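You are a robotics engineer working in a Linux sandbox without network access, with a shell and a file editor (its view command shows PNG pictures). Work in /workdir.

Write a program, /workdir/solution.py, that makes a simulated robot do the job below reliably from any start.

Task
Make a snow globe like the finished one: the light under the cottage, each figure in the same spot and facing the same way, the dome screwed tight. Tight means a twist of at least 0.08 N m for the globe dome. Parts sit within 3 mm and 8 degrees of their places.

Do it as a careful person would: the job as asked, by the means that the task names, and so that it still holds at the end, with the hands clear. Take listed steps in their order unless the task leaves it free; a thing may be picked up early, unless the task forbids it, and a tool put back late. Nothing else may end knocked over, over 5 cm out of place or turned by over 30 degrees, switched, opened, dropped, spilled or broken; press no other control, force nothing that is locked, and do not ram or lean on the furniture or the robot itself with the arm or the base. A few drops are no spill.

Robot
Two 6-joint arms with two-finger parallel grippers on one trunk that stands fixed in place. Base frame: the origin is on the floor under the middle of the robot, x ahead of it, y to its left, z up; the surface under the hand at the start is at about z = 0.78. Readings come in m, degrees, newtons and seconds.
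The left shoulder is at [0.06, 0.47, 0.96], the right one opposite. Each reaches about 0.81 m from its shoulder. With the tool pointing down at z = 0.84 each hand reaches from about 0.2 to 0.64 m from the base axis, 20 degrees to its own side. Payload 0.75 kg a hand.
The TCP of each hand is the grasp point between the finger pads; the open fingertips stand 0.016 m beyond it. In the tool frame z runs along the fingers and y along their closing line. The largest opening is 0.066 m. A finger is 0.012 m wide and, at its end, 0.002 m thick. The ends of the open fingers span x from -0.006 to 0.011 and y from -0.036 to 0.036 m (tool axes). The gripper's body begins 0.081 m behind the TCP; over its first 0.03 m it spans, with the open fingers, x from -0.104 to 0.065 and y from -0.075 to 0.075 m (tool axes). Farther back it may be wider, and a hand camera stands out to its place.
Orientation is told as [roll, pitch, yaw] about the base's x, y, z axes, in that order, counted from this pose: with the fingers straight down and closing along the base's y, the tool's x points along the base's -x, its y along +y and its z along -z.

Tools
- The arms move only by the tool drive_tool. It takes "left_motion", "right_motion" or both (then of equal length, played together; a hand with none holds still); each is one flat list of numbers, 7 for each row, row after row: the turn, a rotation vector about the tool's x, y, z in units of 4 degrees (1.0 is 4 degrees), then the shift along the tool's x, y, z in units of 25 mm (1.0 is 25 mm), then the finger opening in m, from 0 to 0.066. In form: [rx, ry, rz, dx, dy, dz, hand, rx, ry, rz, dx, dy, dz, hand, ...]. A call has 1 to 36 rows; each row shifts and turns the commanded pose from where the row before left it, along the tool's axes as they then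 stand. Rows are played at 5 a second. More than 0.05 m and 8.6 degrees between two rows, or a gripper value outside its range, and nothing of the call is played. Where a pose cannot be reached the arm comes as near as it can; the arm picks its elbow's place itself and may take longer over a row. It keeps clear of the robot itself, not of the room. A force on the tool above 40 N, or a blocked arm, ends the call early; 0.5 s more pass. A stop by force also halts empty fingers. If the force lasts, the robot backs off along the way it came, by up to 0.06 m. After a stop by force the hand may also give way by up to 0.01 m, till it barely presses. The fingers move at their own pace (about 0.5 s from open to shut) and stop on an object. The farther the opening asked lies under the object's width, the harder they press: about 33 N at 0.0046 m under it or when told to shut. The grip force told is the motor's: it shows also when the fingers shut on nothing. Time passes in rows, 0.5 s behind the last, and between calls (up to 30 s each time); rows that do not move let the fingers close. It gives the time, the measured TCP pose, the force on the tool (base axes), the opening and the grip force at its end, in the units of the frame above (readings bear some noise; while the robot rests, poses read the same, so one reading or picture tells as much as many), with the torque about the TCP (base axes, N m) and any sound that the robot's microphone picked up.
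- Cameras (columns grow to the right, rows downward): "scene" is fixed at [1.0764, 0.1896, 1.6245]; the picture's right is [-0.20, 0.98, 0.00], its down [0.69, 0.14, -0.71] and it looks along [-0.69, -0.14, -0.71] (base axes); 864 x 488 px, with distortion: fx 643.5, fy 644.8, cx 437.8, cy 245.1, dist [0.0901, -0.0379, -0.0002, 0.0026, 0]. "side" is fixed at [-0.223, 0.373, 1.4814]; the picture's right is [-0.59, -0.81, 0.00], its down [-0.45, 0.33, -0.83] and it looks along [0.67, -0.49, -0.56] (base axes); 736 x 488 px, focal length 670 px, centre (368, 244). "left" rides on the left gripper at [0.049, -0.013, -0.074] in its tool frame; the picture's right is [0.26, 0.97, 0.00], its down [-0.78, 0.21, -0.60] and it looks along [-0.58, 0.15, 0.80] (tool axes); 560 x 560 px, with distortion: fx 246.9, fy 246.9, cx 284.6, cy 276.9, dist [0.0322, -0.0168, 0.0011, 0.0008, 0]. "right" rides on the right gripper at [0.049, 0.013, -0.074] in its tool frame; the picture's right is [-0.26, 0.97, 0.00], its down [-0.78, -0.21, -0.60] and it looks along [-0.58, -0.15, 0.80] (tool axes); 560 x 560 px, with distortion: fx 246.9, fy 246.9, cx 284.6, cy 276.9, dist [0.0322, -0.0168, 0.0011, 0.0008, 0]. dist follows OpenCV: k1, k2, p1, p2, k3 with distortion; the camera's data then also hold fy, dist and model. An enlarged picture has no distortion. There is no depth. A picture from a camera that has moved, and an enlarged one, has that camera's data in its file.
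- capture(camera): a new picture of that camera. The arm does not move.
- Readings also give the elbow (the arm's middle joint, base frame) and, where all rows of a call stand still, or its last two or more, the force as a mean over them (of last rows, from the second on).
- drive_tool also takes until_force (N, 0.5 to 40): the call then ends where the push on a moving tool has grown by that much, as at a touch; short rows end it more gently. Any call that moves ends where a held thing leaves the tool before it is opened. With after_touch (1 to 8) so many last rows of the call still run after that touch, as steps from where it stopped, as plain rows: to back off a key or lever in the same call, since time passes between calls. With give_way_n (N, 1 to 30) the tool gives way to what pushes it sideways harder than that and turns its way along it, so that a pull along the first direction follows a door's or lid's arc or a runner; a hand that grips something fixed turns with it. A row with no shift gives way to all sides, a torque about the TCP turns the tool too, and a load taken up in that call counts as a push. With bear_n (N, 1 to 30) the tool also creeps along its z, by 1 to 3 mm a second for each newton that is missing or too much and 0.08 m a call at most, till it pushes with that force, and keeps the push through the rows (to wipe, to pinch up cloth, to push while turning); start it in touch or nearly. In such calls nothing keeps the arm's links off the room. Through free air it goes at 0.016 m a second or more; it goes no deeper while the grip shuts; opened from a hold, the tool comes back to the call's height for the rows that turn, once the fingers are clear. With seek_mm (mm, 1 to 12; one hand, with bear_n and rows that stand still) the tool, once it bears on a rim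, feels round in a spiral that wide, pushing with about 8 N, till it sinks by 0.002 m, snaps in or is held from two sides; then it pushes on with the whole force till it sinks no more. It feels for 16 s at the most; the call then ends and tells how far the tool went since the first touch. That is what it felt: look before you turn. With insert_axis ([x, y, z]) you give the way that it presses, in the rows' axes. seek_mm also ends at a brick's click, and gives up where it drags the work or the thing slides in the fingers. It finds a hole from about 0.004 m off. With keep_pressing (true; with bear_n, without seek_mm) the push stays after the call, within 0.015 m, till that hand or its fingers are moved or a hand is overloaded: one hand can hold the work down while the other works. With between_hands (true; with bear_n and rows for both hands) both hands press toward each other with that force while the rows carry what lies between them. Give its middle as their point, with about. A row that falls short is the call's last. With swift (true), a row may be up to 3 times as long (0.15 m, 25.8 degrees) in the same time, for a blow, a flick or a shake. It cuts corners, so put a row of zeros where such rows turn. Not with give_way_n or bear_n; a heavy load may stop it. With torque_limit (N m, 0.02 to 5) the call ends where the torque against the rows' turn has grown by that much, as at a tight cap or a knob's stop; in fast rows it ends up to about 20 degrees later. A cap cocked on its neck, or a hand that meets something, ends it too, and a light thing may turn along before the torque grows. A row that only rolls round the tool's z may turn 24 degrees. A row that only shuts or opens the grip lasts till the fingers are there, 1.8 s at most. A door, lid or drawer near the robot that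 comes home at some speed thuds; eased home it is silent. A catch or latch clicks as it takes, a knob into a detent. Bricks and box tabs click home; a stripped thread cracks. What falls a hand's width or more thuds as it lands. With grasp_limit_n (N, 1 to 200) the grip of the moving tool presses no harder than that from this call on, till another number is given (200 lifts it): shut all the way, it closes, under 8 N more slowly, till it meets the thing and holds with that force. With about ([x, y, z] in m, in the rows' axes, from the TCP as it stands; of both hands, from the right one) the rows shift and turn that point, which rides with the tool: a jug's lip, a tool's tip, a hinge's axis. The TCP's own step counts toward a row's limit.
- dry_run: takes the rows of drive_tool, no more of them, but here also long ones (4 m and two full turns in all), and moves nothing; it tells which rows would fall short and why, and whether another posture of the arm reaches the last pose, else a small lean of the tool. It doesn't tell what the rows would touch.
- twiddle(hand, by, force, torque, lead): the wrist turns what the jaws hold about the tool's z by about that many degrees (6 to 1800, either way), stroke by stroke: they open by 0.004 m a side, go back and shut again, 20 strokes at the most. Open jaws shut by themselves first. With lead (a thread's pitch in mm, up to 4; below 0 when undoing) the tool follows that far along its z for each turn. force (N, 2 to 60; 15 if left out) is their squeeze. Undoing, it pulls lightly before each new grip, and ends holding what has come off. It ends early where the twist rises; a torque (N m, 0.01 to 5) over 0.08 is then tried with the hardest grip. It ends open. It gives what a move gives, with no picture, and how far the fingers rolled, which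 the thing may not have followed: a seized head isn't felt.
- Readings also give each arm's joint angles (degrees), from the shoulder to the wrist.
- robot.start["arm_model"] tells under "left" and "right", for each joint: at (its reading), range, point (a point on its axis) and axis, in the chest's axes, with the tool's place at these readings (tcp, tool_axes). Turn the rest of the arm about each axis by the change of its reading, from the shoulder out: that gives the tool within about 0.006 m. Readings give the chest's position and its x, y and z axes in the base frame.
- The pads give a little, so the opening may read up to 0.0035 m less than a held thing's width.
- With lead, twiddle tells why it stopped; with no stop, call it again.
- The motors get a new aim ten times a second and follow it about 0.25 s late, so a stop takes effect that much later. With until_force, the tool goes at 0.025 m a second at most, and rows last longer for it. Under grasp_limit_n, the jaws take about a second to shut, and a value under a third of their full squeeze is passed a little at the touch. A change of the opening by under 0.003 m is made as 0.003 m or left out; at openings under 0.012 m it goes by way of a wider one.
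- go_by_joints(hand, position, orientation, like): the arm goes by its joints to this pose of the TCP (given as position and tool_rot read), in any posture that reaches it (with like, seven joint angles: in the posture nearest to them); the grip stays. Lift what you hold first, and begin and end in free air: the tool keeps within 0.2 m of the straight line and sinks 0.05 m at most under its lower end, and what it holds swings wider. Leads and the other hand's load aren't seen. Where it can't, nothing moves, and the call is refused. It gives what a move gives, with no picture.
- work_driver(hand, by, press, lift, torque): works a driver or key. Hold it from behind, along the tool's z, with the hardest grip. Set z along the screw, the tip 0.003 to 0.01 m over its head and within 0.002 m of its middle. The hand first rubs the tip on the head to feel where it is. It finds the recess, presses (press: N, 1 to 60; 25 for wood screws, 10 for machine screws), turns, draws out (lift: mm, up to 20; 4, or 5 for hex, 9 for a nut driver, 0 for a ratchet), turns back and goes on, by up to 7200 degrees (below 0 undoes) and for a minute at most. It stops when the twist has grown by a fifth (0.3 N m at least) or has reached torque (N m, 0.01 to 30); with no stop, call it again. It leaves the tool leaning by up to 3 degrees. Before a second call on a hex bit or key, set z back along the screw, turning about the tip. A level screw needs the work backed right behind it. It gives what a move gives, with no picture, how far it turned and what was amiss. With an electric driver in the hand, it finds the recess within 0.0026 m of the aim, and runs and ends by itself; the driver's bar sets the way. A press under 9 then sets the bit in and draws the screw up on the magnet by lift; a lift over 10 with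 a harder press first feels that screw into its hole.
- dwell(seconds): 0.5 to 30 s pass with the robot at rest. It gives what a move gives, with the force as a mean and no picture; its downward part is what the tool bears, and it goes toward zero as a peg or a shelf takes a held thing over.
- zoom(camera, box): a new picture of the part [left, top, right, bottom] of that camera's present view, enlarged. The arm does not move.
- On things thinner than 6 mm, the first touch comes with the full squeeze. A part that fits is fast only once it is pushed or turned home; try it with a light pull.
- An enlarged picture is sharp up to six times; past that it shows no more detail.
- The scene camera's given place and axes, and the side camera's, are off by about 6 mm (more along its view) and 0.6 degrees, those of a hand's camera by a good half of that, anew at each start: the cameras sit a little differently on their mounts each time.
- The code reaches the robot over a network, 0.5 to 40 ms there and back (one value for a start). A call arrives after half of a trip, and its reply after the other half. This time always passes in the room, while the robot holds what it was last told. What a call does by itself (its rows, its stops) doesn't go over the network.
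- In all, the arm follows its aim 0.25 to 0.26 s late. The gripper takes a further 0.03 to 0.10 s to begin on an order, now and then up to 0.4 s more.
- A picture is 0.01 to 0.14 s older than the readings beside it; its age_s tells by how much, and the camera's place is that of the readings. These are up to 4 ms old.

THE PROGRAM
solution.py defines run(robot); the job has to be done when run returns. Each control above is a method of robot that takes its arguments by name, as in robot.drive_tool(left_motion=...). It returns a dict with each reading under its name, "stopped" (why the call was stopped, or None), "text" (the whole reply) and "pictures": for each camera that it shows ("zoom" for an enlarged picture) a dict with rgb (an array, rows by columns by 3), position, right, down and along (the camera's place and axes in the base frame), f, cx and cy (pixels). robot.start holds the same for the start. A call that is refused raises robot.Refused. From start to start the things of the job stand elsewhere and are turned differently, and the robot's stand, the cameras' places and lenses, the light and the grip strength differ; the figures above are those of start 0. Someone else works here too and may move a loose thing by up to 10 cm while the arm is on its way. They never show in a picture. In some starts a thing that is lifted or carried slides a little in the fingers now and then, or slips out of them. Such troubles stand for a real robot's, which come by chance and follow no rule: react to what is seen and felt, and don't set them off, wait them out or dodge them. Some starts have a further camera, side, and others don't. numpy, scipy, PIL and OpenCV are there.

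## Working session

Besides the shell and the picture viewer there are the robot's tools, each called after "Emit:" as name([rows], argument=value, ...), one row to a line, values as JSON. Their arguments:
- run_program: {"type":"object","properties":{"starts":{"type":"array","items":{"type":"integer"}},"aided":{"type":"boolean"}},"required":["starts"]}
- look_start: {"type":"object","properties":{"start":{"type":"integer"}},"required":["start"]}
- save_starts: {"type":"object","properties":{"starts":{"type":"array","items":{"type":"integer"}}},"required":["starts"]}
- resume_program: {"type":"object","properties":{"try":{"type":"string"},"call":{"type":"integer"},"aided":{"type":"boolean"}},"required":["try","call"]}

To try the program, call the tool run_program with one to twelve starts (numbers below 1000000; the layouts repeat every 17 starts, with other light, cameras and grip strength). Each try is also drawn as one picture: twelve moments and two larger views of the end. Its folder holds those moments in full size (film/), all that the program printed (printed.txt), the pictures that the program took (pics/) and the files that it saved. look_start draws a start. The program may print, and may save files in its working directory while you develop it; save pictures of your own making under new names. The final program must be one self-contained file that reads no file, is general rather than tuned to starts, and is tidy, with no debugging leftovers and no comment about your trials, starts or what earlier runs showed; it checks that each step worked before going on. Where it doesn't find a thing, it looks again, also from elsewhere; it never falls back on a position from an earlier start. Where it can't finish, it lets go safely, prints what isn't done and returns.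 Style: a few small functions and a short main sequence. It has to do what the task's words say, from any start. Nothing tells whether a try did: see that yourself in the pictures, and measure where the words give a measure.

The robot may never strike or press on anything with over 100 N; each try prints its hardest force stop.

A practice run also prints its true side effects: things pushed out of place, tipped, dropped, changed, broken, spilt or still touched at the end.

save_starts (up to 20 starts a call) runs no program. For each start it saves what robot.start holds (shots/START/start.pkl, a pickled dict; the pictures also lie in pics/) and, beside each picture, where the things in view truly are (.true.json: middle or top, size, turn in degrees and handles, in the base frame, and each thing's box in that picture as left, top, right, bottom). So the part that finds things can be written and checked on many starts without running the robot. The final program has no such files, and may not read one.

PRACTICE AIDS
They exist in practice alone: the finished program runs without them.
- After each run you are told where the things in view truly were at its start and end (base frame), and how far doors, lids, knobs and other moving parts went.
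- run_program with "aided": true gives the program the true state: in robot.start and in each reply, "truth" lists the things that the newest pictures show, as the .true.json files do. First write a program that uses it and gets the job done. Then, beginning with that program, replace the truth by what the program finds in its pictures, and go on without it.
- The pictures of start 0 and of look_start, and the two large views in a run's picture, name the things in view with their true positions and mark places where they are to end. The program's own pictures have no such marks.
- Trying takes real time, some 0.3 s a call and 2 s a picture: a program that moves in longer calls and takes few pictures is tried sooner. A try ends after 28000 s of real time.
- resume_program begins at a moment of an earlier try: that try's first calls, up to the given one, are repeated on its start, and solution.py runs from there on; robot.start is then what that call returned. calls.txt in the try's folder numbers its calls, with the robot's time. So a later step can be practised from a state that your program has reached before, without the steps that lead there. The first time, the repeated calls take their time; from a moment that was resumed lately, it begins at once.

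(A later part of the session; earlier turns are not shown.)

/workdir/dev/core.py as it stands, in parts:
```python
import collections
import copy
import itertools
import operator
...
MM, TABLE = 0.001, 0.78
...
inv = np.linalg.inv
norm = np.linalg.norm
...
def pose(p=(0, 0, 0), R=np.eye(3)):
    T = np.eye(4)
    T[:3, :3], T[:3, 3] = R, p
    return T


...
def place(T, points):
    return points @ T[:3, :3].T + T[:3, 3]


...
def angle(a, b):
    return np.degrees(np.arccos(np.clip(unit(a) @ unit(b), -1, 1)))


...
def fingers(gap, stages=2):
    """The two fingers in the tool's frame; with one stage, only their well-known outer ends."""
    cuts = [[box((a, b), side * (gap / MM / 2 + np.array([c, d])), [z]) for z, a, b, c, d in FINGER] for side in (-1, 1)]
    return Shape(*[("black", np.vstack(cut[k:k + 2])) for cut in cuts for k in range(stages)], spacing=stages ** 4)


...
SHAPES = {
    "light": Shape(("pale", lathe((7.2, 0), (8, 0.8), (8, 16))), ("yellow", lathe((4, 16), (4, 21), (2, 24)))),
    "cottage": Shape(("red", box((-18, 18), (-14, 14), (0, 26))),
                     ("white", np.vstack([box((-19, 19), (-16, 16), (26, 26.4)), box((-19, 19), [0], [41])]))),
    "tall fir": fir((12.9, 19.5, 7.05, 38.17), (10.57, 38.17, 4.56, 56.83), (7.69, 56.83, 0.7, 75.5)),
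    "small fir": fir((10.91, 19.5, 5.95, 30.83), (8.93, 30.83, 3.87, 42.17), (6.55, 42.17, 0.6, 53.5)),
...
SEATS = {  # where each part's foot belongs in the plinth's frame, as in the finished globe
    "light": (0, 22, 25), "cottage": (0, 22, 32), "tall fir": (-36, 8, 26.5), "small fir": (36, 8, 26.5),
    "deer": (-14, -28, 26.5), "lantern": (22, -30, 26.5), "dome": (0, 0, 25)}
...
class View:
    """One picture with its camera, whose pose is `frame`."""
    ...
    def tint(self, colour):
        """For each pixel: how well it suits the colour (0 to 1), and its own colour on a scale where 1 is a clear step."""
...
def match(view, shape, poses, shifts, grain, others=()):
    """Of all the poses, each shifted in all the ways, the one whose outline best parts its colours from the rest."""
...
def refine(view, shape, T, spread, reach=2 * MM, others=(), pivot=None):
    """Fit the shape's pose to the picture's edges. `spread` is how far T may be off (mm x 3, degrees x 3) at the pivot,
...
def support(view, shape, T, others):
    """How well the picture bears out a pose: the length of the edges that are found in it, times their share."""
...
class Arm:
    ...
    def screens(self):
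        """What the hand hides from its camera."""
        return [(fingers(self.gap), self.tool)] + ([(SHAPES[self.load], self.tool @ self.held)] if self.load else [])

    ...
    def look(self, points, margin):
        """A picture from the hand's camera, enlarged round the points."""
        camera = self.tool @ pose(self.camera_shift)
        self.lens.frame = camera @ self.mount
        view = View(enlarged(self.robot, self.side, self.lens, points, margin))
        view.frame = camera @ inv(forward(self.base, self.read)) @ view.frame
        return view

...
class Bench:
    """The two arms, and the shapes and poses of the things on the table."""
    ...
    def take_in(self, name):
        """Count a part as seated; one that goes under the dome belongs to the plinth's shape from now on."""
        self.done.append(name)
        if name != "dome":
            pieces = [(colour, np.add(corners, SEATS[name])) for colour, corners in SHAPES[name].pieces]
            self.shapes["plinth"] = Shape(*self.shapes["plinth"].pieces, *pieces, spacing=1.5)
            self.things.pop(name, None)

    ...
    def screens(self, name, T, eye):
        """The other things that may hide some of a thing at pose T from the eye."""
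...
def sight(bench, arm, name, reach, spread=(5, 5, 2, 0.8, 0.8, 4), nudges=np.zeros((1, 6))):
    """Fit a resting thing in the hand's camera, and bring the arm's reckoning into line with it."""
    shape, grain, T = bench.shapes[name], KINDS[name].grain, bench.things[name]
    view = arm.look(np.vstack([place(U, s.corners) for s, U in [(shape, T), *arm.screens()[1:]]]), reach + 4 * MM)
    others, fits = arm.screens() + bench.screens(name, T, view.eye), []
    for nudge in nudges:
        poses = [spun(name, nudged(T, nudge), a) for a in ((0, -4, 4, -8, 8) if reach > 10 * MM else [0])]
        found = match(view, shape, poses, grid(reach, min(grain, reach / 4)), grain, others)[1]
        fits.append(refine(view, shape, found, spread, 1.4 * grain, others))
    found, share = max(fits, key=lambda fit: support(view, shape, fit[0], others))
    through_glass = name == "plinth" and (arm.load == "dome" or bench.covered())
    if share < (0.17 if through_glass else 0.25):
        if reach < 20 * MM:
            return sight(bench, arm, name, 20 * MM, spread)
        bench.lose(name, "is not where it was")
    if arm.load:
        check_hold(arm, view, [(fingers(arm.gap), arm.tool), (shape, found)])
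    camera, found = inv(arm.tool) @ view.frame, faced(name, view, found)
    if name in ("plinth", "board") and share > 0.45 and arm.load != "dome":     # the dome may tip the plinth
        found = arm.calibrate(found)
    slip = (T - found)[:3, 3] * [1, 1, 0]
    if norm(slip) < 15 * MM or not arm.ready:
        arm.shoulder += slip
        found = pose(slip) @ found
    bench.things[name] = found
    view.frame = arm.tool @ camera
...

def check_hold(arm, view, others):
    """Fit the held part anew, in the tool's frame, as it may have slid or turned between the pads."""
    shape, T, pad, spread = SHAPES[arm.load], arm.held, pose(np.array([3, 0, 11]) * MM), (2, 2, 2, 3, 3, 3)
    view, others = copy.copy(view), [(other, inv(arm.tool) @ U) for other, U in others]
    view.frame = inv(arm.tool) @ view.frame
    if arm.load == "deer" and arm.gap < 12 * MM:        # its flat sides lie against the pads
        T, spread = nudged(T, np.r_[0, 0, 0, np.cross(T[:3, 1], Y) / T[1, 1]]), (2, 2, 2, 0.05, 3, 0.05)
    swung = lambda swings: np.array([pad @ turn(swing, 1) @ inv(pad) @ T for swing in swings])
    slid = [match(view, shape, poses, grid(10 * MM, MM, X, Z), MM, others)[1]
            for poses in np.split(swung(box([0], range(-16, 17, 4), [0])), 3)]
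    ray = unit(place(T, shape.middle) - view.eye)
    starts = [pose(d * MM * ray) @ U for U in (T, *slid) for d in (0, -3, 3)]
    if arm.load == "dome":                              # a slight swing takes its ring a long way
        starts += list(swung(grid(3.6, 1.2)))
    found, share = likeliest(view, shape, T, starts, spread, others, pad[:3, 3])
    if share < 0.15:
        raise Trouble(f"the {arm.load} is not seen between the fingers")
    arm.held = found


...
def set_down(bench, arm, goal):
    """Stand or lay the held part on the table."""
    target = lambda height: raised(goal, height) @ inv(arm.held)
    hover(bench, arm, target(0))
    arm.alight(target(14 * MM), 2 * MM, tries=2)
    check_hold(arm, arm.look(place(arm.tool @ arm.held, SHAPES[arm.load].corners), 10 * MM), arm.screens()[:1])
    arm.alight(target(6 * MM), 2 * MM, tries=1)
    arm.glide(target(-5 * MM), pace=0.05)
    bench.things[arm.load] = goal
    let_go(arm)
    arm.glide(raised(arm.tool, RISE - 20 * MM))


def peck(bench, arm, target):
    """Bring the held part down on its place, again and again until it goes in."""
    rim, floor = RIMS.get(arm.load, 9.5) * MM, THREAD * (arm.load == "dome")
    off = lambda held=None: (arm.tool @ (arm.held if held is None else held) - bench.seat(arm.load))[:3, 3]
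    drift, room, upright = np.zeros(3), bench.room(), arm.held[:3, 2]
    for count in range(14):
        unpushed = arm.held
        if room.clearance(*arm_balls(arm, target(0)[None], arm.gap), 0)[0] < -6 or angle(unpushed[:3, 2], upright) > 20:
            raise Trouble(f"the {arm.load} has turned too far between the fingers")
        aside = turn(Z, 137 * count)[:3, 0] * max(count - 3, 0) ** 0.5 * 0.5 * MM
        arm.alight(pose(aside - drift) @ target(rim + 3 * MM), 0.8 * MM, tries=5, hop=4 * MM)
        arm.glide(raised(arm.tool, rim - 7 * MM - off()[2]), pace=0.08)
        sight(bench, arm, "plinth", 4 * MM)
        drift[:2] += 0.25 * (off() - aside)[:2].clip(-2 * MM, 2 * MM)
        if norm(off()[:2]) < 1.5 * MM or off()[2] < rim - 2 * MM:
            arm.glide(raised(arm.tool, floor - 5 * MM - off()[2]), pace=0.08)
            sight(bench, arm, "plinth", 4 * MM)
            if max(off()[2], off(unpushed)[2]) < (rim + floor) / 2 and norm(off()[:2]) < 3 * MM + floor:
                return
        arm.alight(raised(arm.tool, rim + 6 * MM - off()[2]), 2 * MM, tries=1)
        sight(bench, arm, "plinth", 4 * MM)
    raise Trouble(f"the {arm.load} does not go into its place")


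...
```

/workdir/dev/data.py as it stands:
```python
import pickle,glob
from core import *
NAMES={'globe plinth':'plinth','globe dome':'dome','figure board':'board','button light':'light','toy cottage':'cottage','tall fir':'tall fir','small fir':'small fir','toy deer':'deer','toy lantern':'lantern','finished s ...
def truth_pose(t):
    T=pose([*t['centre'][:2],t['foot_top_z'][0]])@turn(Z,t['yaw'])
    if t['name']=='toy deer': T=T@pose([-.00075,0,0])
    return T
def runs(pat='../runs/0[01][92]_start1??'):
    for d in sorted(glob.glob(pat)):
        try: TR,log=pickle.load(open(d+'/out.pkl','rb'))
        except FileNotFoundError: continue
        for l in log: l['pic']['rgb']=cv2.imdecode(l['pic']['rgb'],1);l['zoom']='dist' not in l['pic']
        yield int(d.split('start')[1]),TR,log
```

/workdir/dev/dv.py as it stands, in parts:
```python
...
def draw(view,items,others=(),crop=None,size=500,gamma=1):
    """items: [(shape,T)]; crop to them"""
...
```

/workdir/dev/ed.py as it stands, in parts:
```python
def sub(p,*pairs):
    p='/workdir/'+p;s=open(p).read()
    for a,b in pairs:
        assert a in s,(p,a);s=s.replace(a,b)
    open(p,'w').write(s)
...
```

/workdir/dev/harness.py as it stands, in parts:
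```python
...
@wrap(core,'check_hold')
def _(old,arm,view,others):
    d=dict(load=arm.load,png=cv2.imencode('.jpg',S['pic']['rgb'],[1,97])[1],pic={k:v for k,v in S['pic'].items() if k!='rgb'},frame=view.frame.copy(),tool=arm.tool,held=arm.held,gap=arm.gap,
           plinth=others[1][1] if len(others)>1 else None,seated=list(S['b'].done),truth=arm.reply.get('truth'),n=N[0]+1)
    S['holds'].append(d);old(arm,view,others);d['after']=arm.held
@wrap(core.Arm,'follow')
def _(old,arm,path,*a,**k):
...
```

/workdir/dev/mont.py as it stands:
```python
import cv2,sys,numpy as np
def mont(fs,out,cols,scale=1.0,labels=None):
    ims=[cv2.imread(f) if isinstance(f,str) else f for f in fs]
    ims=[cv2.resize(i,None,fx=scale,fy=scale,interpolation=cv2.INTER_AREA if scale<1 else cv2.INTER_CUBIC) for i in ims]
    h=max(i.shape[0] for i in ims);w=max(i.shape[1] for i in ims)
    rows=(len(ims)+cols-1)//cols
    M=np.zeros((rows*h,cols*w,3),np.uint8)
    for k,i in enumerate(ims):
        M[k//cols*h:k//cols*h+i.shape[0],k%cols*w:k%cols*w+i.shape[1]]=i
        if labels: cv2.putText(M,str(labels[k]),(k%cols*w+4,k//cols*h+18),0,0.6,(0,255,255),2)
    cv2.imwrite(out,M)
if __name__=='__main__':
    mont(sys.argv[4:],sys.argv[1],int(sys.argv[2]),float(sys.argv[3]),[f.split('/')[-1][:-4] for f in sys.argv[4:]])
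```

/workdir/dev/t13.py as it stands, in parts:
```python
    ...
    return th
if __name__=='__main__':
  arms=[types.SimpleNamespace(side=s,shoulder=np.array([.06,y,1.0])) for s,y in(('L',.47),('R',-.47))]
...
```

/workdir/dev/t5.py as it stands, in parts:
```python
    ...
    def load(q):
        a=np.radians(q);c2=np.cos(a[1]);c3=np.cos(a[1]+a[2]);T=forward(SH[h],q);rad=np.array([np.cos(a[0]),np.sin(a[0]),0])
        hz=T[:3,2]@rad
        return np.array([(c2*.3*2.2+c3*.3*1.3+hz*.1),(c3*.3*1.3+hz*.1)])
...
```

```bash
cd /workdir/dev; cat > t49.py <<'EOF'
"""held estimate against the truth, per picture"""
import sys,pickle
from core import *
from data import *
np.set_printoptions(precision=1,suppress=True,linewidth=200,floatmode='fixed')
H,_=pickle.load(open(f'../runs/{sys.argv[1]}/dump.pkl','rb'))
for d in H:
    if d['load'] not in sys.argv[2:] or d['plinth'] is None or 'after' not in d or not d['truth']: continue
    th={NAMES[t['name']]:t for t in d['truth'] if t['name'] in NAMES};n=d['load']
    if n not in th or 'plinth' not in th: continue
    P=truth_pose(th['plinth']);mid=SHAPES[n].middle
    true=place(inv(P),np.array(th[n]['centre']))/MM-SEATS[n]-mid/MM
    E=inv(d['plinth'])@d['tool']@d['after'];est=place(E,mid)/MM-SEATS[n]-mid/MM
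    if est[2]<20 or n=='light': print(d['n'],n,'est',est,f"{angle(E[:3,2],Z):.1f}",'true',true,th[n]['tilt'],'pl',th['plinth']['centre'],th['plinth']['yaw'],th['plinth']['tilt'])
EOF
python3 t49.py 051_start229 light lantern dome; python3 mont.py m1.png 4 0.75 ../runs/051_start229/v01[5-9]*.jpg ../runs/051_start229/v021*.jpg ../runs/051_start229/v072*.jpg ../runs/051_start229/v076*.jpg
```

```text
16 light est [-3.3 -7.5 77.3] 12.3 true [-1.3  2.2 73.0] 1 pl [0.491, -0.079, 0.798] -86.0 0
17 light est [ 1.4 -7.4 46.0] 13.1 true [ 2.1  7.9 44.0] 11 pl [0.491, -0.079, 0.798] -86.0 0
18 light est [ 2.5 13.9 10.8] 13.9 true [ 2.5 13.9 12.0] 23 pl [0.491, -0.079, 0.798] -86.0 0
19 light est [-0.7  1.4  5.6] 9.3 true [-0.4  1.1  6.0] 10 pl [0.491, -0.079, 0.798] -86.0 0
20 light est [-2.0  1.4 15.2] 9.8 true [-2.4  1.2 15.0] 10 pl [0.491, -0.079, 0.798] -86.0 0
21 light est [ 0.1 -0.1  2.7] 0.4 true [0.5 0.0 3.0] 0 pl [0.491, -0.079, 0.798] -86.0 0
22 light est [-0.4  0.8  2.6] 0.8 true [-0.4  1.1  3.0] 1 pl [0.491, -0.079, 0.798] -86.0 0
69 lantern est [ 0.2 -1.8 14.8] 0.7 true [ 0.3 -2.2 14.7] 1 pl [0.491, -0.078, 0.798] -87.0 0
70 lantern est [-0.9  1.4  8.4] 0.4 true [-0.5  0.8  8.7] 1 pl [0.491, -0.078, 0.798] -87.0 0
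71 lantern est [-1.9  2.9 16.9] 0.6 true [-1.4  1.9 17.7] 1 pl [0.491, -0.078, 0.798] -87.0 0
72 lantern est [-0.1  0.5  5.8] 1.1 true [ 0.4 -0.2  5.7] 1 pl [0.491, -0.078, 0.798] -87.0 0
73 lantern est [-0.1  1.7  5.7] 2.1 true [-0.5  0.8  5.7] 2 pl [0.491, -0.078, 0.798] -87.0 0
74 lantern est [-1.0  2.0 16.7] 2.5 true [-0.4  1.8 16.7] 2 pl [0.491, -0.077, 0.798] -87.0 0
75 lantern est [-0.1  0.3  5.7] 0.8 true [ 0.4 -0.2  5.7] 1 pl [0.491, -0.077, 0.798] -87.0 0
76 lantern est [-0.1  0.9  5.6] 0.7 true [-0.5  0.8  5.7] 1 pl [0.491, -0.077, 0.798] -87.0 0
77 lantern est [-0.8  1.4 17.4] 0.8 true [-1.0  1.2 17.7] 1 pl [0.492, -0.077, 0.798] -88.0 0
78 lantern est [0.4 0.6 5.6] 0.2 true [-0.0  0.2  5.7] 1 pl [0.492, -0.077, 0.798] -88.0 0
79 lantern est [-0.3  0.8  5.6] 0.4 true [0.0 1.2 5.7] 1 pl [0.492, -0.076, 0.798] -88.0 0
80 lantern est [-0.5  0.9 16.4] 0.5 true [-0.0  0.2 16.7] 1 pl [0.493, -0.076, 0.798] -88.0 0
81 lantern est [-0.0 -0.1  5.6] 0.6 true [ 0.9 -0.8  5.7] 1 pl [0.493, -0.076, 0.798] -88.0 0
82 lantern est [-0.0  0.6  5.6] 0.7 true [-0.0  0.2  5.7] 1 pl [0.493, -0.076, 0.798] -88.0 0
83 lantern est [ 0.1  1.1 15.9] 0.6 true [ 1.0  1.2 15.7] 1 pl [0.493, -0.075, 0.798] -88.0 0
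84 lantern est [-0.1  0.2  5.6] 0.8 true [1.0 0.2 5.7] 1 pl [0.493, -0.075, 0.798] -88.0 0
85 lantern est [0.1 0.7 5.7] 0.8 true [1.0 0.2 5.7] 1 pl [0.494, -0.074, 0.798] -88.0 0
86 lantern est [ 0.1  0.2 15.1] 0.9 true [-0.1 -0.8 15.7] 1 pl [0.495, -0.074, 0.798] -88.0 0
87 lantern est [-0.1  0.2  5.7] 0.6 true [-0.1 -0.8  5.7] 1 pl [0.495, -0.074, 0.798] -88.0 0
88 lantern est [-0.4  1.2  5.8] 1.3 true [0.5 1.6 5.7] 1 pl [0.495, -0.073, 0.798] -89.0 0
89 lantern est [-0.4  1.3 14.8] 1.6 true [ 0.5  1.6 14.7] 1 pl [0.495, -0.073, 0.798] -89.0 0
90 lantern est [ 0.9 -0.3  5.9] 0.8 true [ 1.5 -0.4  5.7] 1 pl [0.495, -0.073, 0.798] -89.0 0
91 lantern est [-0.2  0.9  5.9] 0.9 true [0.5 0.6 5.7] 1 pl [0.495, -0.073, 0.798] -89.0 0
92 lantern est [-0.5  0.0 16.1] 1.1 true [-0.5 -0.4 16.7] 1 pl [0.496, -0.073, 0.798] -89.0 0
93 lantern est [-0.5  1.2  8.5] 0.6 true [-0.5  0.6  8.7] 1 pl [0.496, -0.073, 0.798] -89.0 0
94 lantern est [-6.1  6.1  8.2] 12.4 true [-6.4  5.7  8.7] 13 pl [0.496, -0.073, 0.798] -89.0 0
95 lantern est [-7.3  6.9 14.3] 14.7 true [-7.4  6.7 14.7] 15 pl [0.496, -0.073, 0.798] -89.0 0
103 lantern est [ 0.4  0.6 14.8] 0.7 true [ 0.5 -0.4 15.7] 1 pl [0.496, -0.073, 0.798] -89.0 0
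104 lantern est [0.1 0.8 0.5] 1.7 true [0.5 0.6 0.7] 0 pl [0.495, -0.073, 0.798] -89.0 0
105 lantern est [-0.2  1.1 -0.3] 1.5 true [ 0.5  0.6 -0.3] 1 pl [0.495, -0.073, 0.798] -89.0 0
122 dome est [-0.4 -0.4 16.5] 0.7 true [-1.0  1.0 14.5] 1 pl [0.495, -0.073, 0.798] -89.0 0
123 dome est [-0.9  0.9  8.9] 1.6 true [-0.9  3.0  7.5] 2 pl [0.495, -0.073, 0.798] -88.0 0
124 dome est [-1.5  1.2  8.9] 2.2 true [-1.9  3.1  7.5] 2 pl [0.495, -0.073, 0.798] -88.0 0
125 dome est [-1.1  2.4 17.9] 3.0 true [-0.9  3.0 16.5] 3 pl [0.496, -0.073, 0.798] -89.0 0
126 dome est [-0.9  2.3  9.0] 2.2 true [-1.9  4.1  8.5] 3 pl [0.496, -0.073, 0.798] -88.0 0
127 dome est [-1.8  3.8  9.8] 3.1 true [-2.8  5.1  8.5] 4 pl [0.496, -0.073, 0.798] -88.0 0
129 dome est [-2.4  2.9  9.3] 3.3 true [-2.9  4.1  8.5] 4 pl [0.496, -0.073, 0.798] -88.0 0
130 dome est [-3.9  4.8  9.4] 3.3 true [-4.8  6.2  8.5] 4 pl [0.496, -0.073, 0.798] -88.0 0
132 dome est [-2.5  2.8  9.6] 2.4 true [-2.8  5.1  8.5] 3 pl [0.496, -0.073, 0.798] -88.0 0
133 dome est [-3.3  4.7 10.0] 4.4 true [-3.8  6.1  8.5] 5 pl [0.495, -0.074, 0.798] -88.0 0
134 dome est [-4.8  7.3 19.4] 4.9 true [-4.7  9.2 18.5] 5 pl [0.495, -0.074, 0.798] -88.0 0
135 dome est [-0.9  1.7  9.0] 2.7 true [-1.8  3.1  8.5] 4 pl [0.495, -0.075, 0.798] -87.0 0
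136 dome est [-1.7  3.4  9.0] 3.0 true [-2.7  5.2  8.5] 4 pl [0.495, -0.075, 0.798] -87.0 0
138 dome est [-2.9  6.2 11.7] 2.0 true [-3.6  7.2 10.5] 2 pl [0.495, -0.075, 0.798] -87.0 0
140 dome est [-1.6  1.1  8.2] 1.8 true [-1.9  2.1  7.5] 2 pl [0.495, -0.075, 0.798] -87.0 0
141 dome est [-1.4  1.4  8.5] 2.1 true [-1.8  3.1  7.5] 3 pl [0.495, -0.075, 0.798] -87.0 0
```

View /workdir/dev/m1.png

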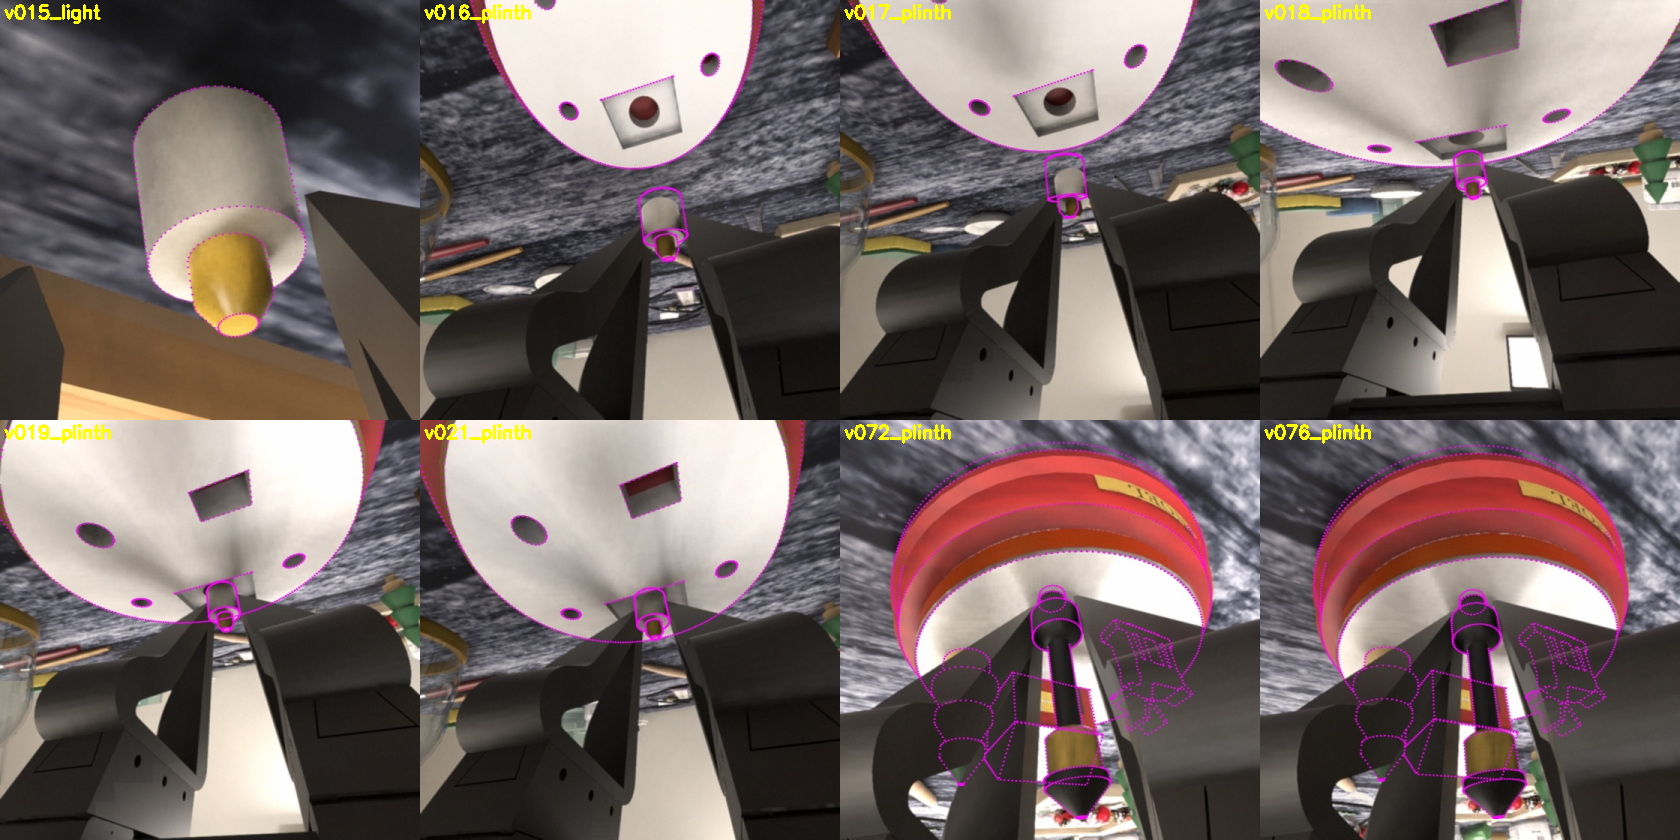

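```bash
cd /workdir/dev; cat > t50.py <<'EOF'
"""errors of the held estimate over many runs"""
import sys,pickle,glob
from core import *
from data import *
np.set_printoptions(precision=1,suppress=True,linewidth=200,floatmode='fixed')
errs=collections.defaultdict(list)
for f in sorted(glob.glob('../runs/04[4-9]*/dump.pkl')+glob.glob('../runs/05*/dump.pkl')):
  H,_=pickle.load(open(f,'rb'));bad=[]
  for d in H:
    if d['plinth'] is None or 'after' not in d or not d['truth']: continue
    th={NAMES[t['name']]:t for t in d['truth'] if t['name'] in NAMES};n=d['load']
    if n not in th or 'plinth' not in th: continue
    P=truth_pose(th['plinth']);mid=SHAPES[n].middle
    true=place(inv(P),np.array(th[n]['centre']))/MM-SEATS[n]-mid/MM
    E=inv(d['plinth'])@d['tool']@d['after'];est=place(E,mid)/MM-SEATS[n]-mid/MM
    e=norm(est-true);errs[n].append(e)
    if e>4: bad.append(f"{d['n']}:{n[:3]} {e:.0f}@{est[2]:.0f}")
  if bad: print(f[8:20],*bad)
for n,e in errs.items(): print(n,len(e),np.percentile(e,[50,90,97,100]))
EOF
python3 t50.py
```

```text
044_start215 19:lig 4@2 20:lig 5@5 21:lig 4@5 23:lig 13@3 24:lig 17@-6 78:dee 4@78 183:dom 6@9
045_start214 24:lig 6@6 32:lig 7@0 33:lig 7@0 108:dom 7@10
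045_start215 91:dom 6@12
046_start217 95:dom 5@9 97:dom 6@9 105:dom 5@7
047_start220 45:cot 5@81
049_start228 73:lan 4@84 75:lan 4@17
050_start241 57:lan 7@78 58:lan 5@48 59:lan 4@16
051_start229 16:lig 11@77 17:lig 15@46 33:cot 5@80
light 181 [ 1.0  2.3  6.5 17.4]
cottage 155 [1.4 2.2 3.0 5.3]
deer 183 [1.2 2.3 2.8 4.1]
small fir 173 [0.9 1.8 2.2 2.5]
lantern 150 [1.0 2.5 4.1 6.8]
tall fir 122 [0.8 1.7 2.4 3.0]
dome 194 [1.6 2.8 3.9 6.6]
```

```bash
cd /workdir/dev; cat > /tmp/e.py <<'EOF'
from ed import *
sub('src/g_skills.py',
('''    view = arm.look(np.vstack([place(U, s.corners) for s, U in [(shape, T), *arm.screens()[1:]]]), reach + 4 * MM)
''','''    view = arm.look(place(T, shape.corners), reach + 4 * MM)
'''),
('''        check_hold(arm, view, [(fingers(arm.gap), arm.tool), (shape, found)])
''','''        check_hold(arm, (shape, found))
'''),
('''def check_hold(arm, view, others):
''','''def check_hold(arm, *nearby):
'''),
('''    view, others = copy.copy(view), [(other, inv(arm.tool) @ U) for other, U in others]
''','''    view = arm.look(place(arm.tool @ T, shape.corners), 14 * MM)
    others = [(fingers(arm.gap), pose())] + [(other, inv(arm.tool) @ U) for other, U in nearby]
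'''),
('''    check_hold(arm, arm.look(place(arm.tool @ arm.held, SHAPES[arm.load].corners), 10 * MM), arm.screens()[:1])
''','''    check_hold(arm)
'''),
('''            if max(off()[2], off(unpushed)[2]) < (rim + floor) / 2 and norm(off()[:2]) < 3 * MM + floor:
''','''            deep_enough = floor + (rim - floor) * min(0.5 + 0.1 * count, 0.75)
            if max(off()[2], off(unpushed)[2]) < deep_enough and norm(off()[:2]) < 3 * MM + floor:
'''))
sub('src/a_geom.py',('import copy\n',''))
sub('dev/harness.py',
('''def _(old,arm,view,others):
    d=dict(load=arm.load,png=cv2.imencode('.jpg',S['pic']['rgb'],[1,97])[1],pic={k:v for k,v in S['pic'].items() if k!='rgb'},frame=view.frame.copy(),tool=arm.tool,held=arm.held,gap=arm.gap,
           plinth=others[1][1] if len(others)>1 else None,seated=list(S['b'].done),truth=arm.reply.get('truth'),n=N[0]+1)
    S['holds'].append(d);old(arm,view,others);d['after']=arm.held
''','''def _(old,arm,*nearby):
    d=dict(load=arm.load,tool=arm.tool,held=arm.held,gap=arm.gap,plinth=nearby[0][1] if nearby else None,seated=list(S['b'].done),truth=arm.reply.get('truth'),n=N[0]+1)
    S['holds'].append(d)
    try: old(arm,*nearby);d['after']=arm.held
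    finally:
        v=S['fits'][-1][0];T,q=S['like'];d.update(png=cv2.imencode('.jpg',S['pic']['rgb'],[1,97])[1],pic={k:v for k,v in S['pic'].items() if k!='rgb'},frame=v.frame.copy(),share=q)
        cv2.imwrite(f'v{N[0]+1:03d}h.jpg',draw(v,[(SHAPES[arm.load],T)],crop=False,size=400))
'''))
EOF
PYTHONPATH=. python3 /tmp/e.py; python3 build.py; grep -n "copy\b" core.py | head; cd ..; grep -h "CP" runs/051_start229/log.txt | head -3; dev/res.sh 051_start229 $(grep -h "CP" runs/051_start229/log.txt | sed -n 2p | awk '{print $3}') light light; cat solution.py
```

```text
448:        self.shoulder = self.base.copy()                        # where it is in the scene camera's reckoning
449:        self.offsets, self.doubt = np.zeros(6), DOUBT.copy()    # true minus read joint angles, and their covariance
457:        self.aim = self.read.copy()
500:                self.aim = self.read.copy()
1090:    arm.doubt = DOUBT.copy()
    0 CP 0 survey
   35 CP 30 survey
  124 CP 76 survey
import sys; sys.path.insert(0,'/workdir/dev')
import harness
run=harness.part('051_start229',30,['light','light'])
```

Emit:
resume_program(try="051_start229", call=30, aided=true)

```text
start 229: the program ran to its end; ended at 244 s after 112 calls; force stops 0; side effects: none; picture: runs/053_start229/film.png
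truly, at the start (base frame, m): globe plinth middle [0.491, -0.079, 0.798], turned -86.0 degrees; button light middle [0.364, 0.091, 0.792], turned -138.0 degrees; toy cottage middle [0.511, 0.065, 0.816], turned 50.0 degrees; tall fir middle [0.615, 0.081, 0.818], turned 163.0 degrees; small fir middle [0.435, -0.216, 0.807], turned -156.0 degrees; toy deer middle [0.421, 0.117, 0.81], turned -91.0 degrees; toy lantern middle [0.492, 0.172, 0.819], turned -91.0 degrees; globe dome middle [0.528, -0.245, 0.85], turned 177.0 degrees; figure board middle [0.456, 0.118, 0.788], turned -91.0 degrees; finished snow globe middle [0.45, -0.431, 0.863], turned -71.0 degrees; clear wrapper middle [0.687, 0.022, 0.785], its own corners [[0.653, 0.026, 0.78], [0.661, 0.002, 0.78], [0.72, 0.025, 0.78], [0.715, 0.039, 0.781]], 72% lying open
truly, at the end (base frame, m): globe plinth middle [0.491, -0.079, 0.798], turned -86.0 degrees; button light middle [0.514, -0.077, 0.817], turned 176.0 degrees; toy cottage middle [0.511, 0.066, 0.816], turned 50.0 degrees; tall fir middle [0.615, 0.081, 0.818], turned 163.0 degrees; small fir middle [0.435, -0.216, 0.807], turned -156.0 degrees; toy deer middle [0.422, 0.118, 0.81], turned -90.0 degrees; toy lantern middle [0.492, 0.173, 0.819], turned -90.0 degrees; globe dome middle [0.514, -0.291, 0.85], turned 177.0 degrees; finished snow globe middle [0.45, -0.431, 0.863], turned -71.0 degrees; soft dusting brush middle [0.624, -0.36, 0.785], turned -87.0 degrees
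Trying again: the light has turned too far between the fingers
The snow globe is finished.
```

```bash
cd /workdir; d=$(ls -d runs/* | tail -1); echo $d; sed 's/  */ /g' $d/log.txt | cut -c1-170 | tail -14; cd dev; python3 t49.py $(basename $d) light; python3 mont.py m1.png 4 0.9 ../$d/v*h.jpg
```

```text
runs/053_start229
 186 v12 light 0.39 shift [ 0.5 -0.5] [ 0.0 0.0 -0.7 -0.0 0.1 -0.2]
 193 gap 14.3 F 25.6 miss [ 0.1 0.2 -1.0] trim [ 1.6 4.1 10.0]
 202 v13 plinth 0.78 shift [-1.0 0.1] held 0.46 moved 0.7,0.5 rel [ 1.9 -2.6 74.7] tilt [-0.0 0.7] Fz -3.8 miss [ 0.1 0.2 -1.0] then [ 36.8 -137.4 84.0]
 209 v14 plinth 0.78 shift [-0.1 -0.1] held 0.44 moved 0.3,0.2 rel [-0.4 0.3 47.2] tilt [-0.5 0.5] Fz 5.3 miss [0.4 0.7 2.0] then [0.0 0.0 0.0]
 216 v15 plinth 0.77 shift [ 0.1 -0.3] held 0.42 moved 0.3,0.6 rel [-0.3 0.5 13.6] tilt [-0.2 -0.3] Fz 5.2 miss [0.3 0.6 0.8] then [0.0 0.0 0.0]
 226 v16 plinth 0.75 shift [0.1 0.2] held 0.43 moved 0.9,0.3 rel [ 0.7 -0.0 0.4] tilt [-1.2 1.0] Fz 5.9 miss [ 0.4 0.1 -1.2] then [-0.8 -0.5 -8.8]
 228 v17 plinth 0.76 shift [0.2 0.1] held 0.44 moved 0.5,0.3 rel [0.0 0.4 0.5] tilt [-1.3 1.0] Fz 9.5 miss [ 0.4 0.1 -1.2] then [-0.3 0.4 -8.4]
 234 before letting go TRUE rel [-0.4 1.1 1.0] yaw -97 tilt 2 pl [0.491, -0.079] -86.0
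 234 after TRUE rel [-0.4 1.1 -0.0] yaw -98 tilt 0 pl [0.491, -0.079] -86.0
 235 v18 plinth 0.77 shift [ 0.1 -0.2] [ 0.0 0.0 0.1 -0.0 0.1 0.0]
 238 v19 SEAT light 0.60 [-0.4 0.3 -0.1] tilt 0.3 yaw 0.1
 244 PRINT The snow globe is finished.
 244 FINAL lig ok cot BAD [-143.3 8.1 -16.5] yaw 136 tilt 0 tal BAD [-115.0 126.9 -26.3] yaw -111 tilt 0 sma BAD [ 96.8 -73.4 -26.2] yaw -70 tilt 0 dee BAD [-188.1 -27.1 
 244 END
4 light est [-3.4 -8.4 77.7] 17.1 true [-0.4  1.1 74.0] 1 pl [0.491, -0.079, 0.798] -86.0 0
5 light est [-0.3 -2.5 42.9] 4.1 true [ 2.0  6.9 43.0] 15 pl [0.491, -0.079, 0.798] -86.0 0
6 light est [-0.6  0.9 11.8] 21.3 true [ 2.2  8.9 13.0] 19 pl [0.491, -0.079, 0.798] -86.0 0
13 light est [ 1.8 -2.4 74.7] 0.7 true [ 2.4 -2.1 75.0] 1 pl [0.491, -0.079, 0.798] -86.0 0
14 light est [-0.5  0.4 47.2] 0.7 true [-0.4  1.1 47.0] 1 pl [0.491, -0.079, 0.798] -86.0 0
15 light est [-0.3  0.4 13.6] 0.3 true [-0.4  1.1 14.0] 0 pl [0.491, -0.079, 0.798] -86.0 0
16 light est [0.4 0.2 0.4] 1.5 true [0.5 0.0 1.0] 2 pl [0.491, -0.079, 0.798] -86.0 0
17 light est [-0.3  0.6  0.5] 1.6 true [-0.4  1.1  1.0] 2 pl [0.491, -0.079, 0.798] -86.0 0
```

View /workdir/dev/m1.png

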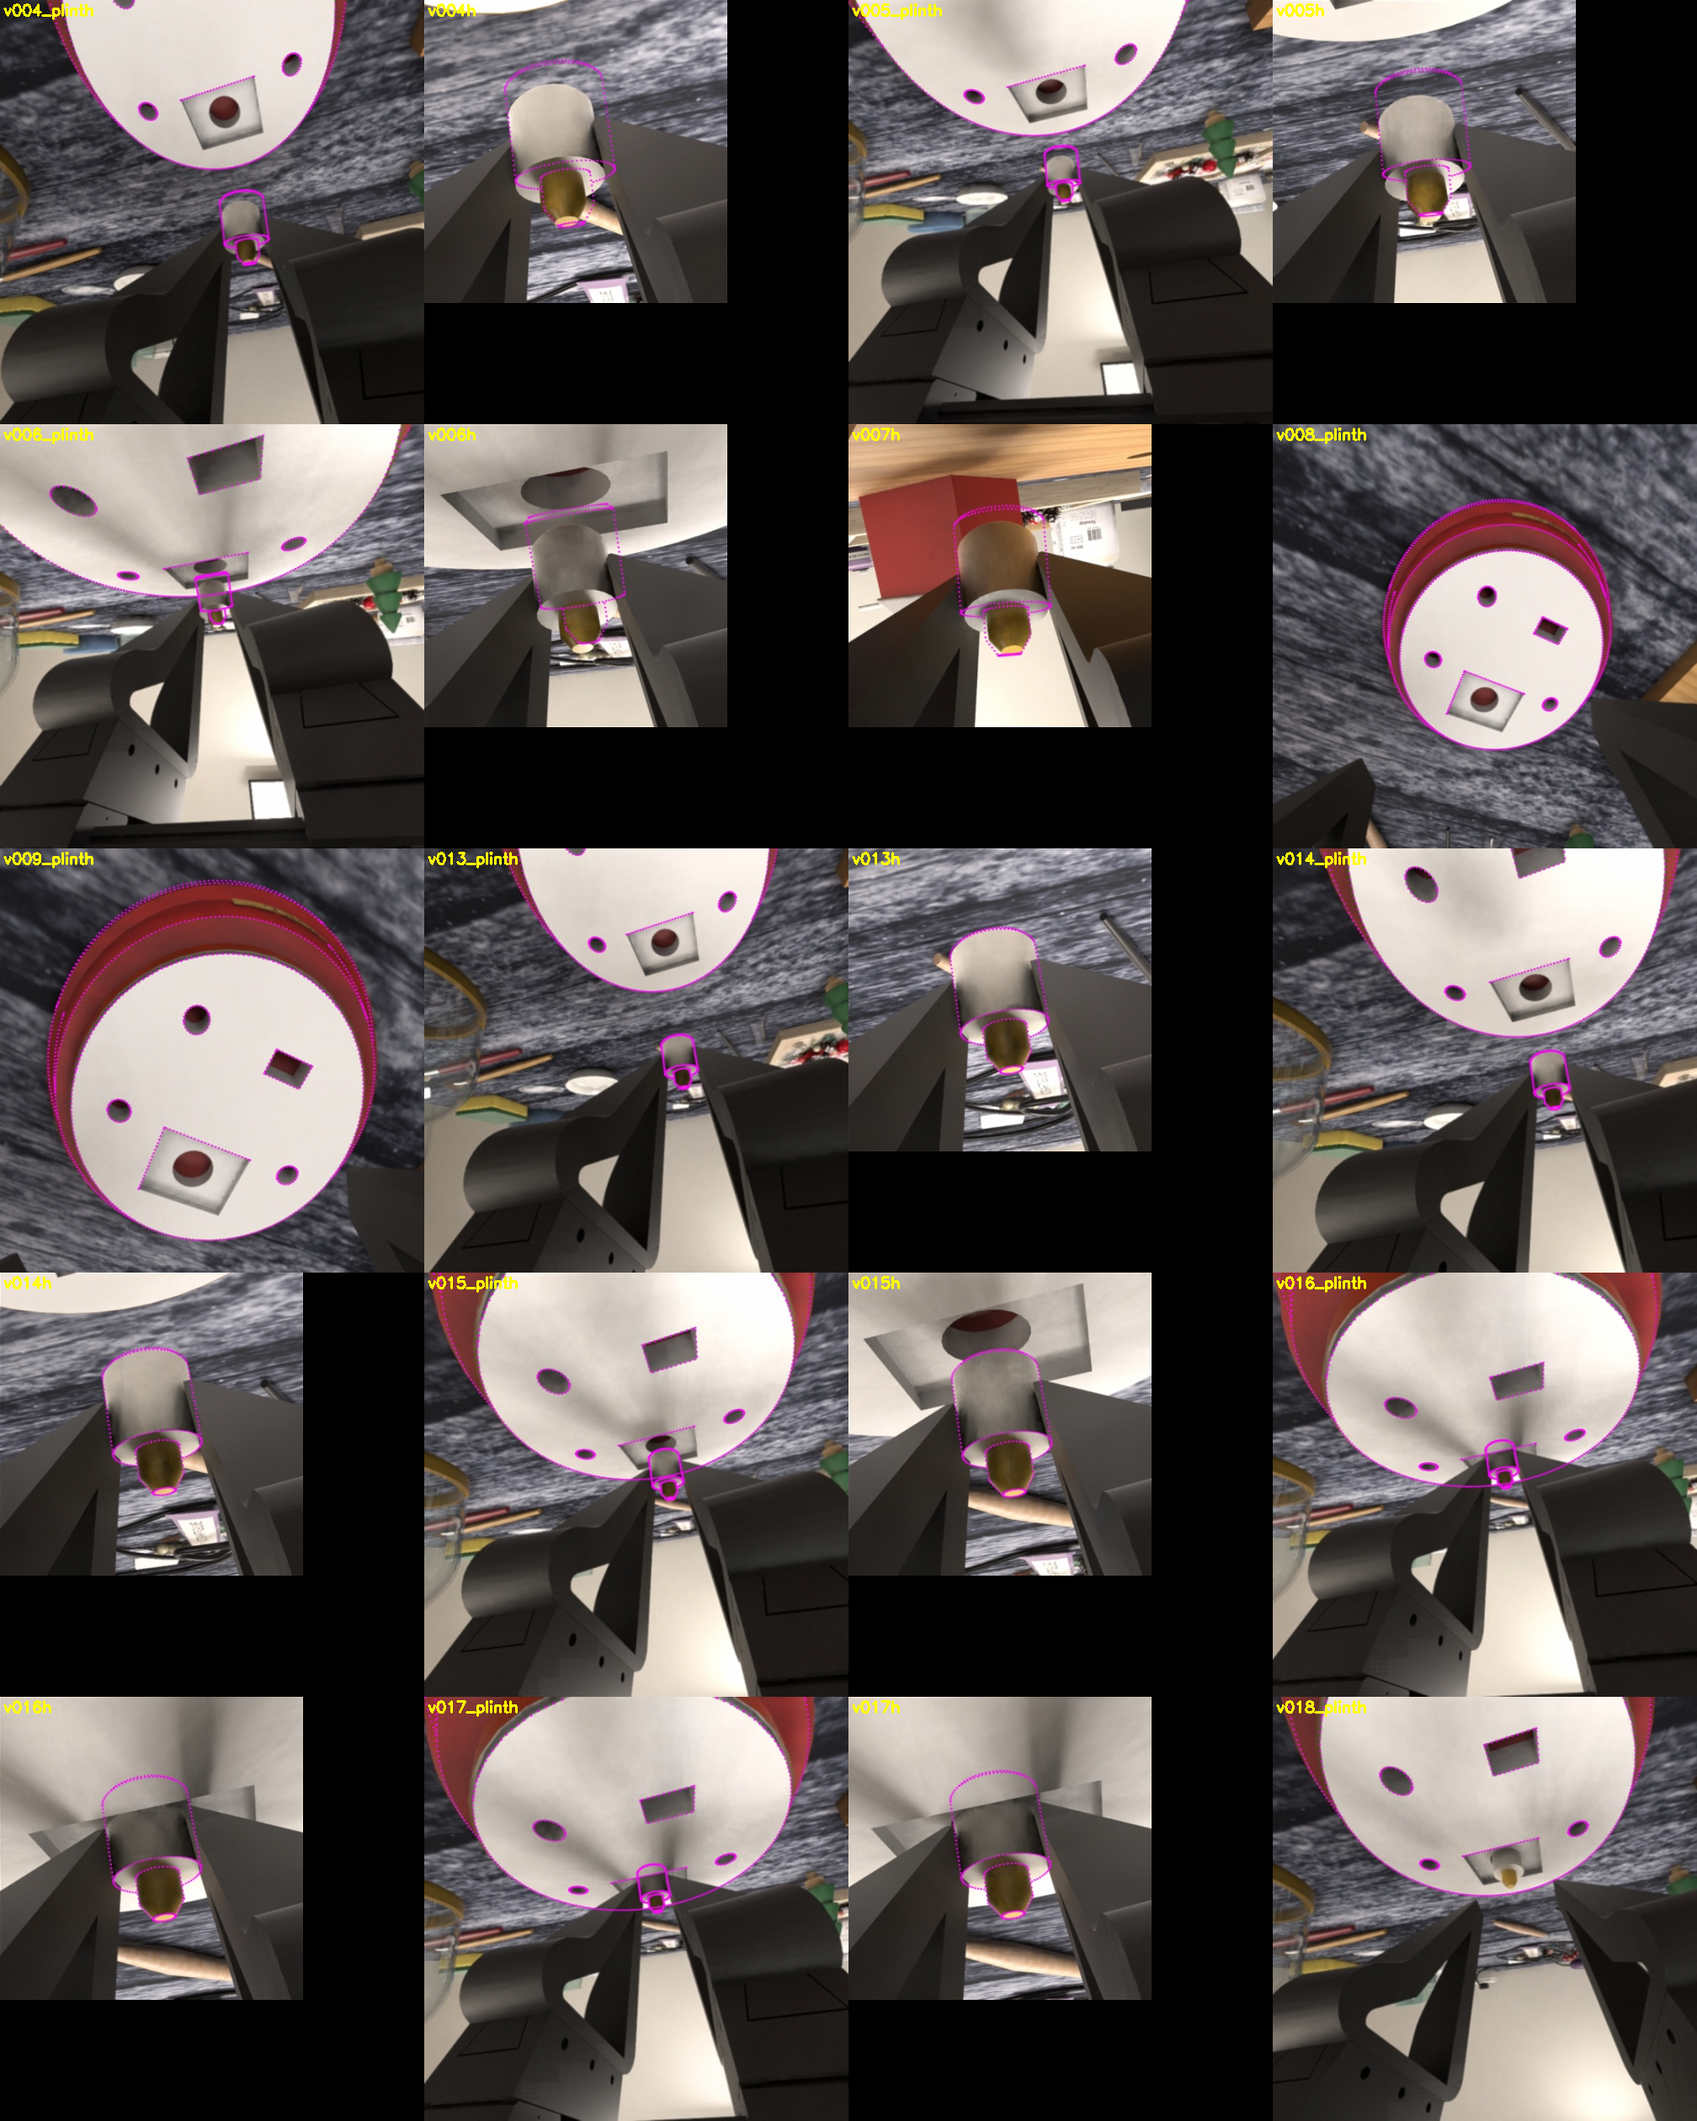

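```bash
cd /workdir/dev; cat > t51.py <<'EOF'
"""check_hold replayed on saved pictures"""
import sys,pickle,glob,types,time,core
from core import *
from data import *
from dv import draw,mont
np.set_printoptions(precision=1,suppress=True,linewidth=200,floatmode='fixed')
def cases(pattern,names):
  for f in sorted(glob.glob(f'../runs/{pattern}/dump.pkl')):
    for d in pickle.load(open(f,'rb'))[0]:
        if d['plinth'] is None or 'after' not in d or not d['truth'] or (names and d['load'] not in names): continue
        th={NAMES[t['name']]:t for t in d['truth'] if t['name'] in NAMES};n=d['load']
        if n not in th or 'plinth' not in th: continue
        d['true']=place(inv(d['tool'])@d['plinth']@inv(truth_pose(th['plinth'])),np.array(th[n]['centre']));d['run']=f[8:20]
        yield d
SH={}
def replay(d,fn):
    def look(*a):
        v=View({**d['pic'],'rgb':cv2.imdecode(d['png'],1)});v.frame=d['frame'] if 'share' not in d else d['tool']@d['frame'];return v
    k=tuple(d['seated'])
    if k not in SH:
        b=Bench.__new__(Bench);b.done=[];b.things={};b.shapes=dict(SHAPES)
        for n in k: b.take_in(n)
        SH[k]=b.shapes['plinth']
    arm=types.SimpleNamespace(load=d['load'],held=d['held'],gap=d['gap'],tool=d['tool'],look=look)
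    try: fn(arm,(SH[k],d['plinth']))
    except Trouble: return None
    return arm.held
err=lambda d,T: 99 if T is None else norm(place(T,SHAPES[d['load']].middle)-d['true'])/MM
if __name__=='__main__':
  for d in cases('053*',['light']):
    s=SHAPES['light'];print(d['n'],'before',place(d['held'],s.middle)/MM,'true',d['true']/MM,'after',place(d['after'],s.middle)/MM,end=' ')
    v=View({**d['pic'],'rgb':cv2.imdecode(d['png'],1)});v.frame=d['frame'];others=[(fingers(d['gap']),pose())]
    H0=cases('053*',['light']).__next__()['held'] if d['n']<8 else d['held']
    T=pose(d['true']-place(H0,s.middle))@H0;T,q=refine(v,s,T,(2,2,2,3,3,3),1.5*MM,others)
    print('from truth',place(T,s.middle)/MM,f"{q:.2f} sup {support(v,s,T,others):.1f} vs {d['share']:.2f} {support(v,s,d['after'],others):.1f}", f"match {match(v,s,[T],np.zeros((1,3)),MM,others)[0]:.2f} vs {match(v,s,[d['after']],np.zeros((1,3)),MM,others)[0]:.2f}")
    if d['n']==4: cv2.imwrite('m1.png',np.hstack([v.rgb[...,::-1],np.dstack([v.tint('pale')[...,0]*255]*3),np.dstack([v.tint('yellow')[...,0]*255]*3)]));print(v.rgb[200,250],v.rgb[100,250],v.rgb[360,280])
EOF
python3 t51.py
```

```text
4 before [ 3.8  0.7 15.0] true [ 2.9 -3.7 14.8] after [ 9.3 -0.6  6.8] from truth [ 3.4 -3.1 15.1] 0.46 sup 40.6 vs 0.26 14.1 match 0.47 vs 0.43
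[209.3 194.4 178.4] [ 95.5  95.2 102.3] [68.4 50.1 14.6]
5 before [ 9.3 -0.6  6.8] true [ 3.3 -3.1 14.7] after [ 9.9 -0.7  8.0] from truth [ 3.3 -2.9 15.1] 0.44 sup 38.4 vs 0.27 22.5 match 0.41 vs 0.45
6 before [ 9.9 -0.7  8.0] true [ 3.2 -3.9 15.6] after [ 9.3 -1.1 10.2] from truth [ 3.5 -3.5 15.3] 0.33 sup 22.3 vs 0.22 10.4 match 0.34 vs 0.35
13 before [ 2.9  0.1 14.3] true [ 1.9 -0.9 14.3] after [ 2.3 -0.3 14.3] from truth [ 2.0 -0.4 14.7] 0.46 sup 33.9 vs 0.46 39.5 match 0.43 vs 0.43
14 before [ 2.3 -0.3 14.3] true [ 2.1 -0.5 15.0] after [ 2.5 -0.4 14.5] from truth [ 2.2 -0.4 14.8] 0.44 sup 36.7 vs 0.44 40.7 match 0.35 vs 0.35
15 before [ 2.5 -0.4 14.5] true [ 1.6 -0.2 14.8] after [ 2.4 -0.3 14.7] from truth [ 2.4 -0.3 14.8] 0.41 sup 27.1 vs 0.42 28.2 match 0.37 vs 0.37
16 before [ 2.4 -0.3 14.7] true [ 1.4 -0.5 14.4] after [ 1.6 -0.3 15.0] from truth [ 2.0 -0.2 14.4] 0.28 sup 14.9 vs 0.43 16.3 match 0.36 vs 0.37
17 before [ 1.6 -0.3 15.0] true [ 1.4 -0.3 14.9] after [ 2.1 -0.4 14.9] from truth [ 2.1 -0.4 15.0] 0.32 sup 18.5 vs 0.44 18.2 match 0.39 vs 0.39[ WARN:0@0.936] global loadsave.cpp:1063 imwrite_ Unsupported depth image for selected encoder is fallbacked to CV_8U.
```

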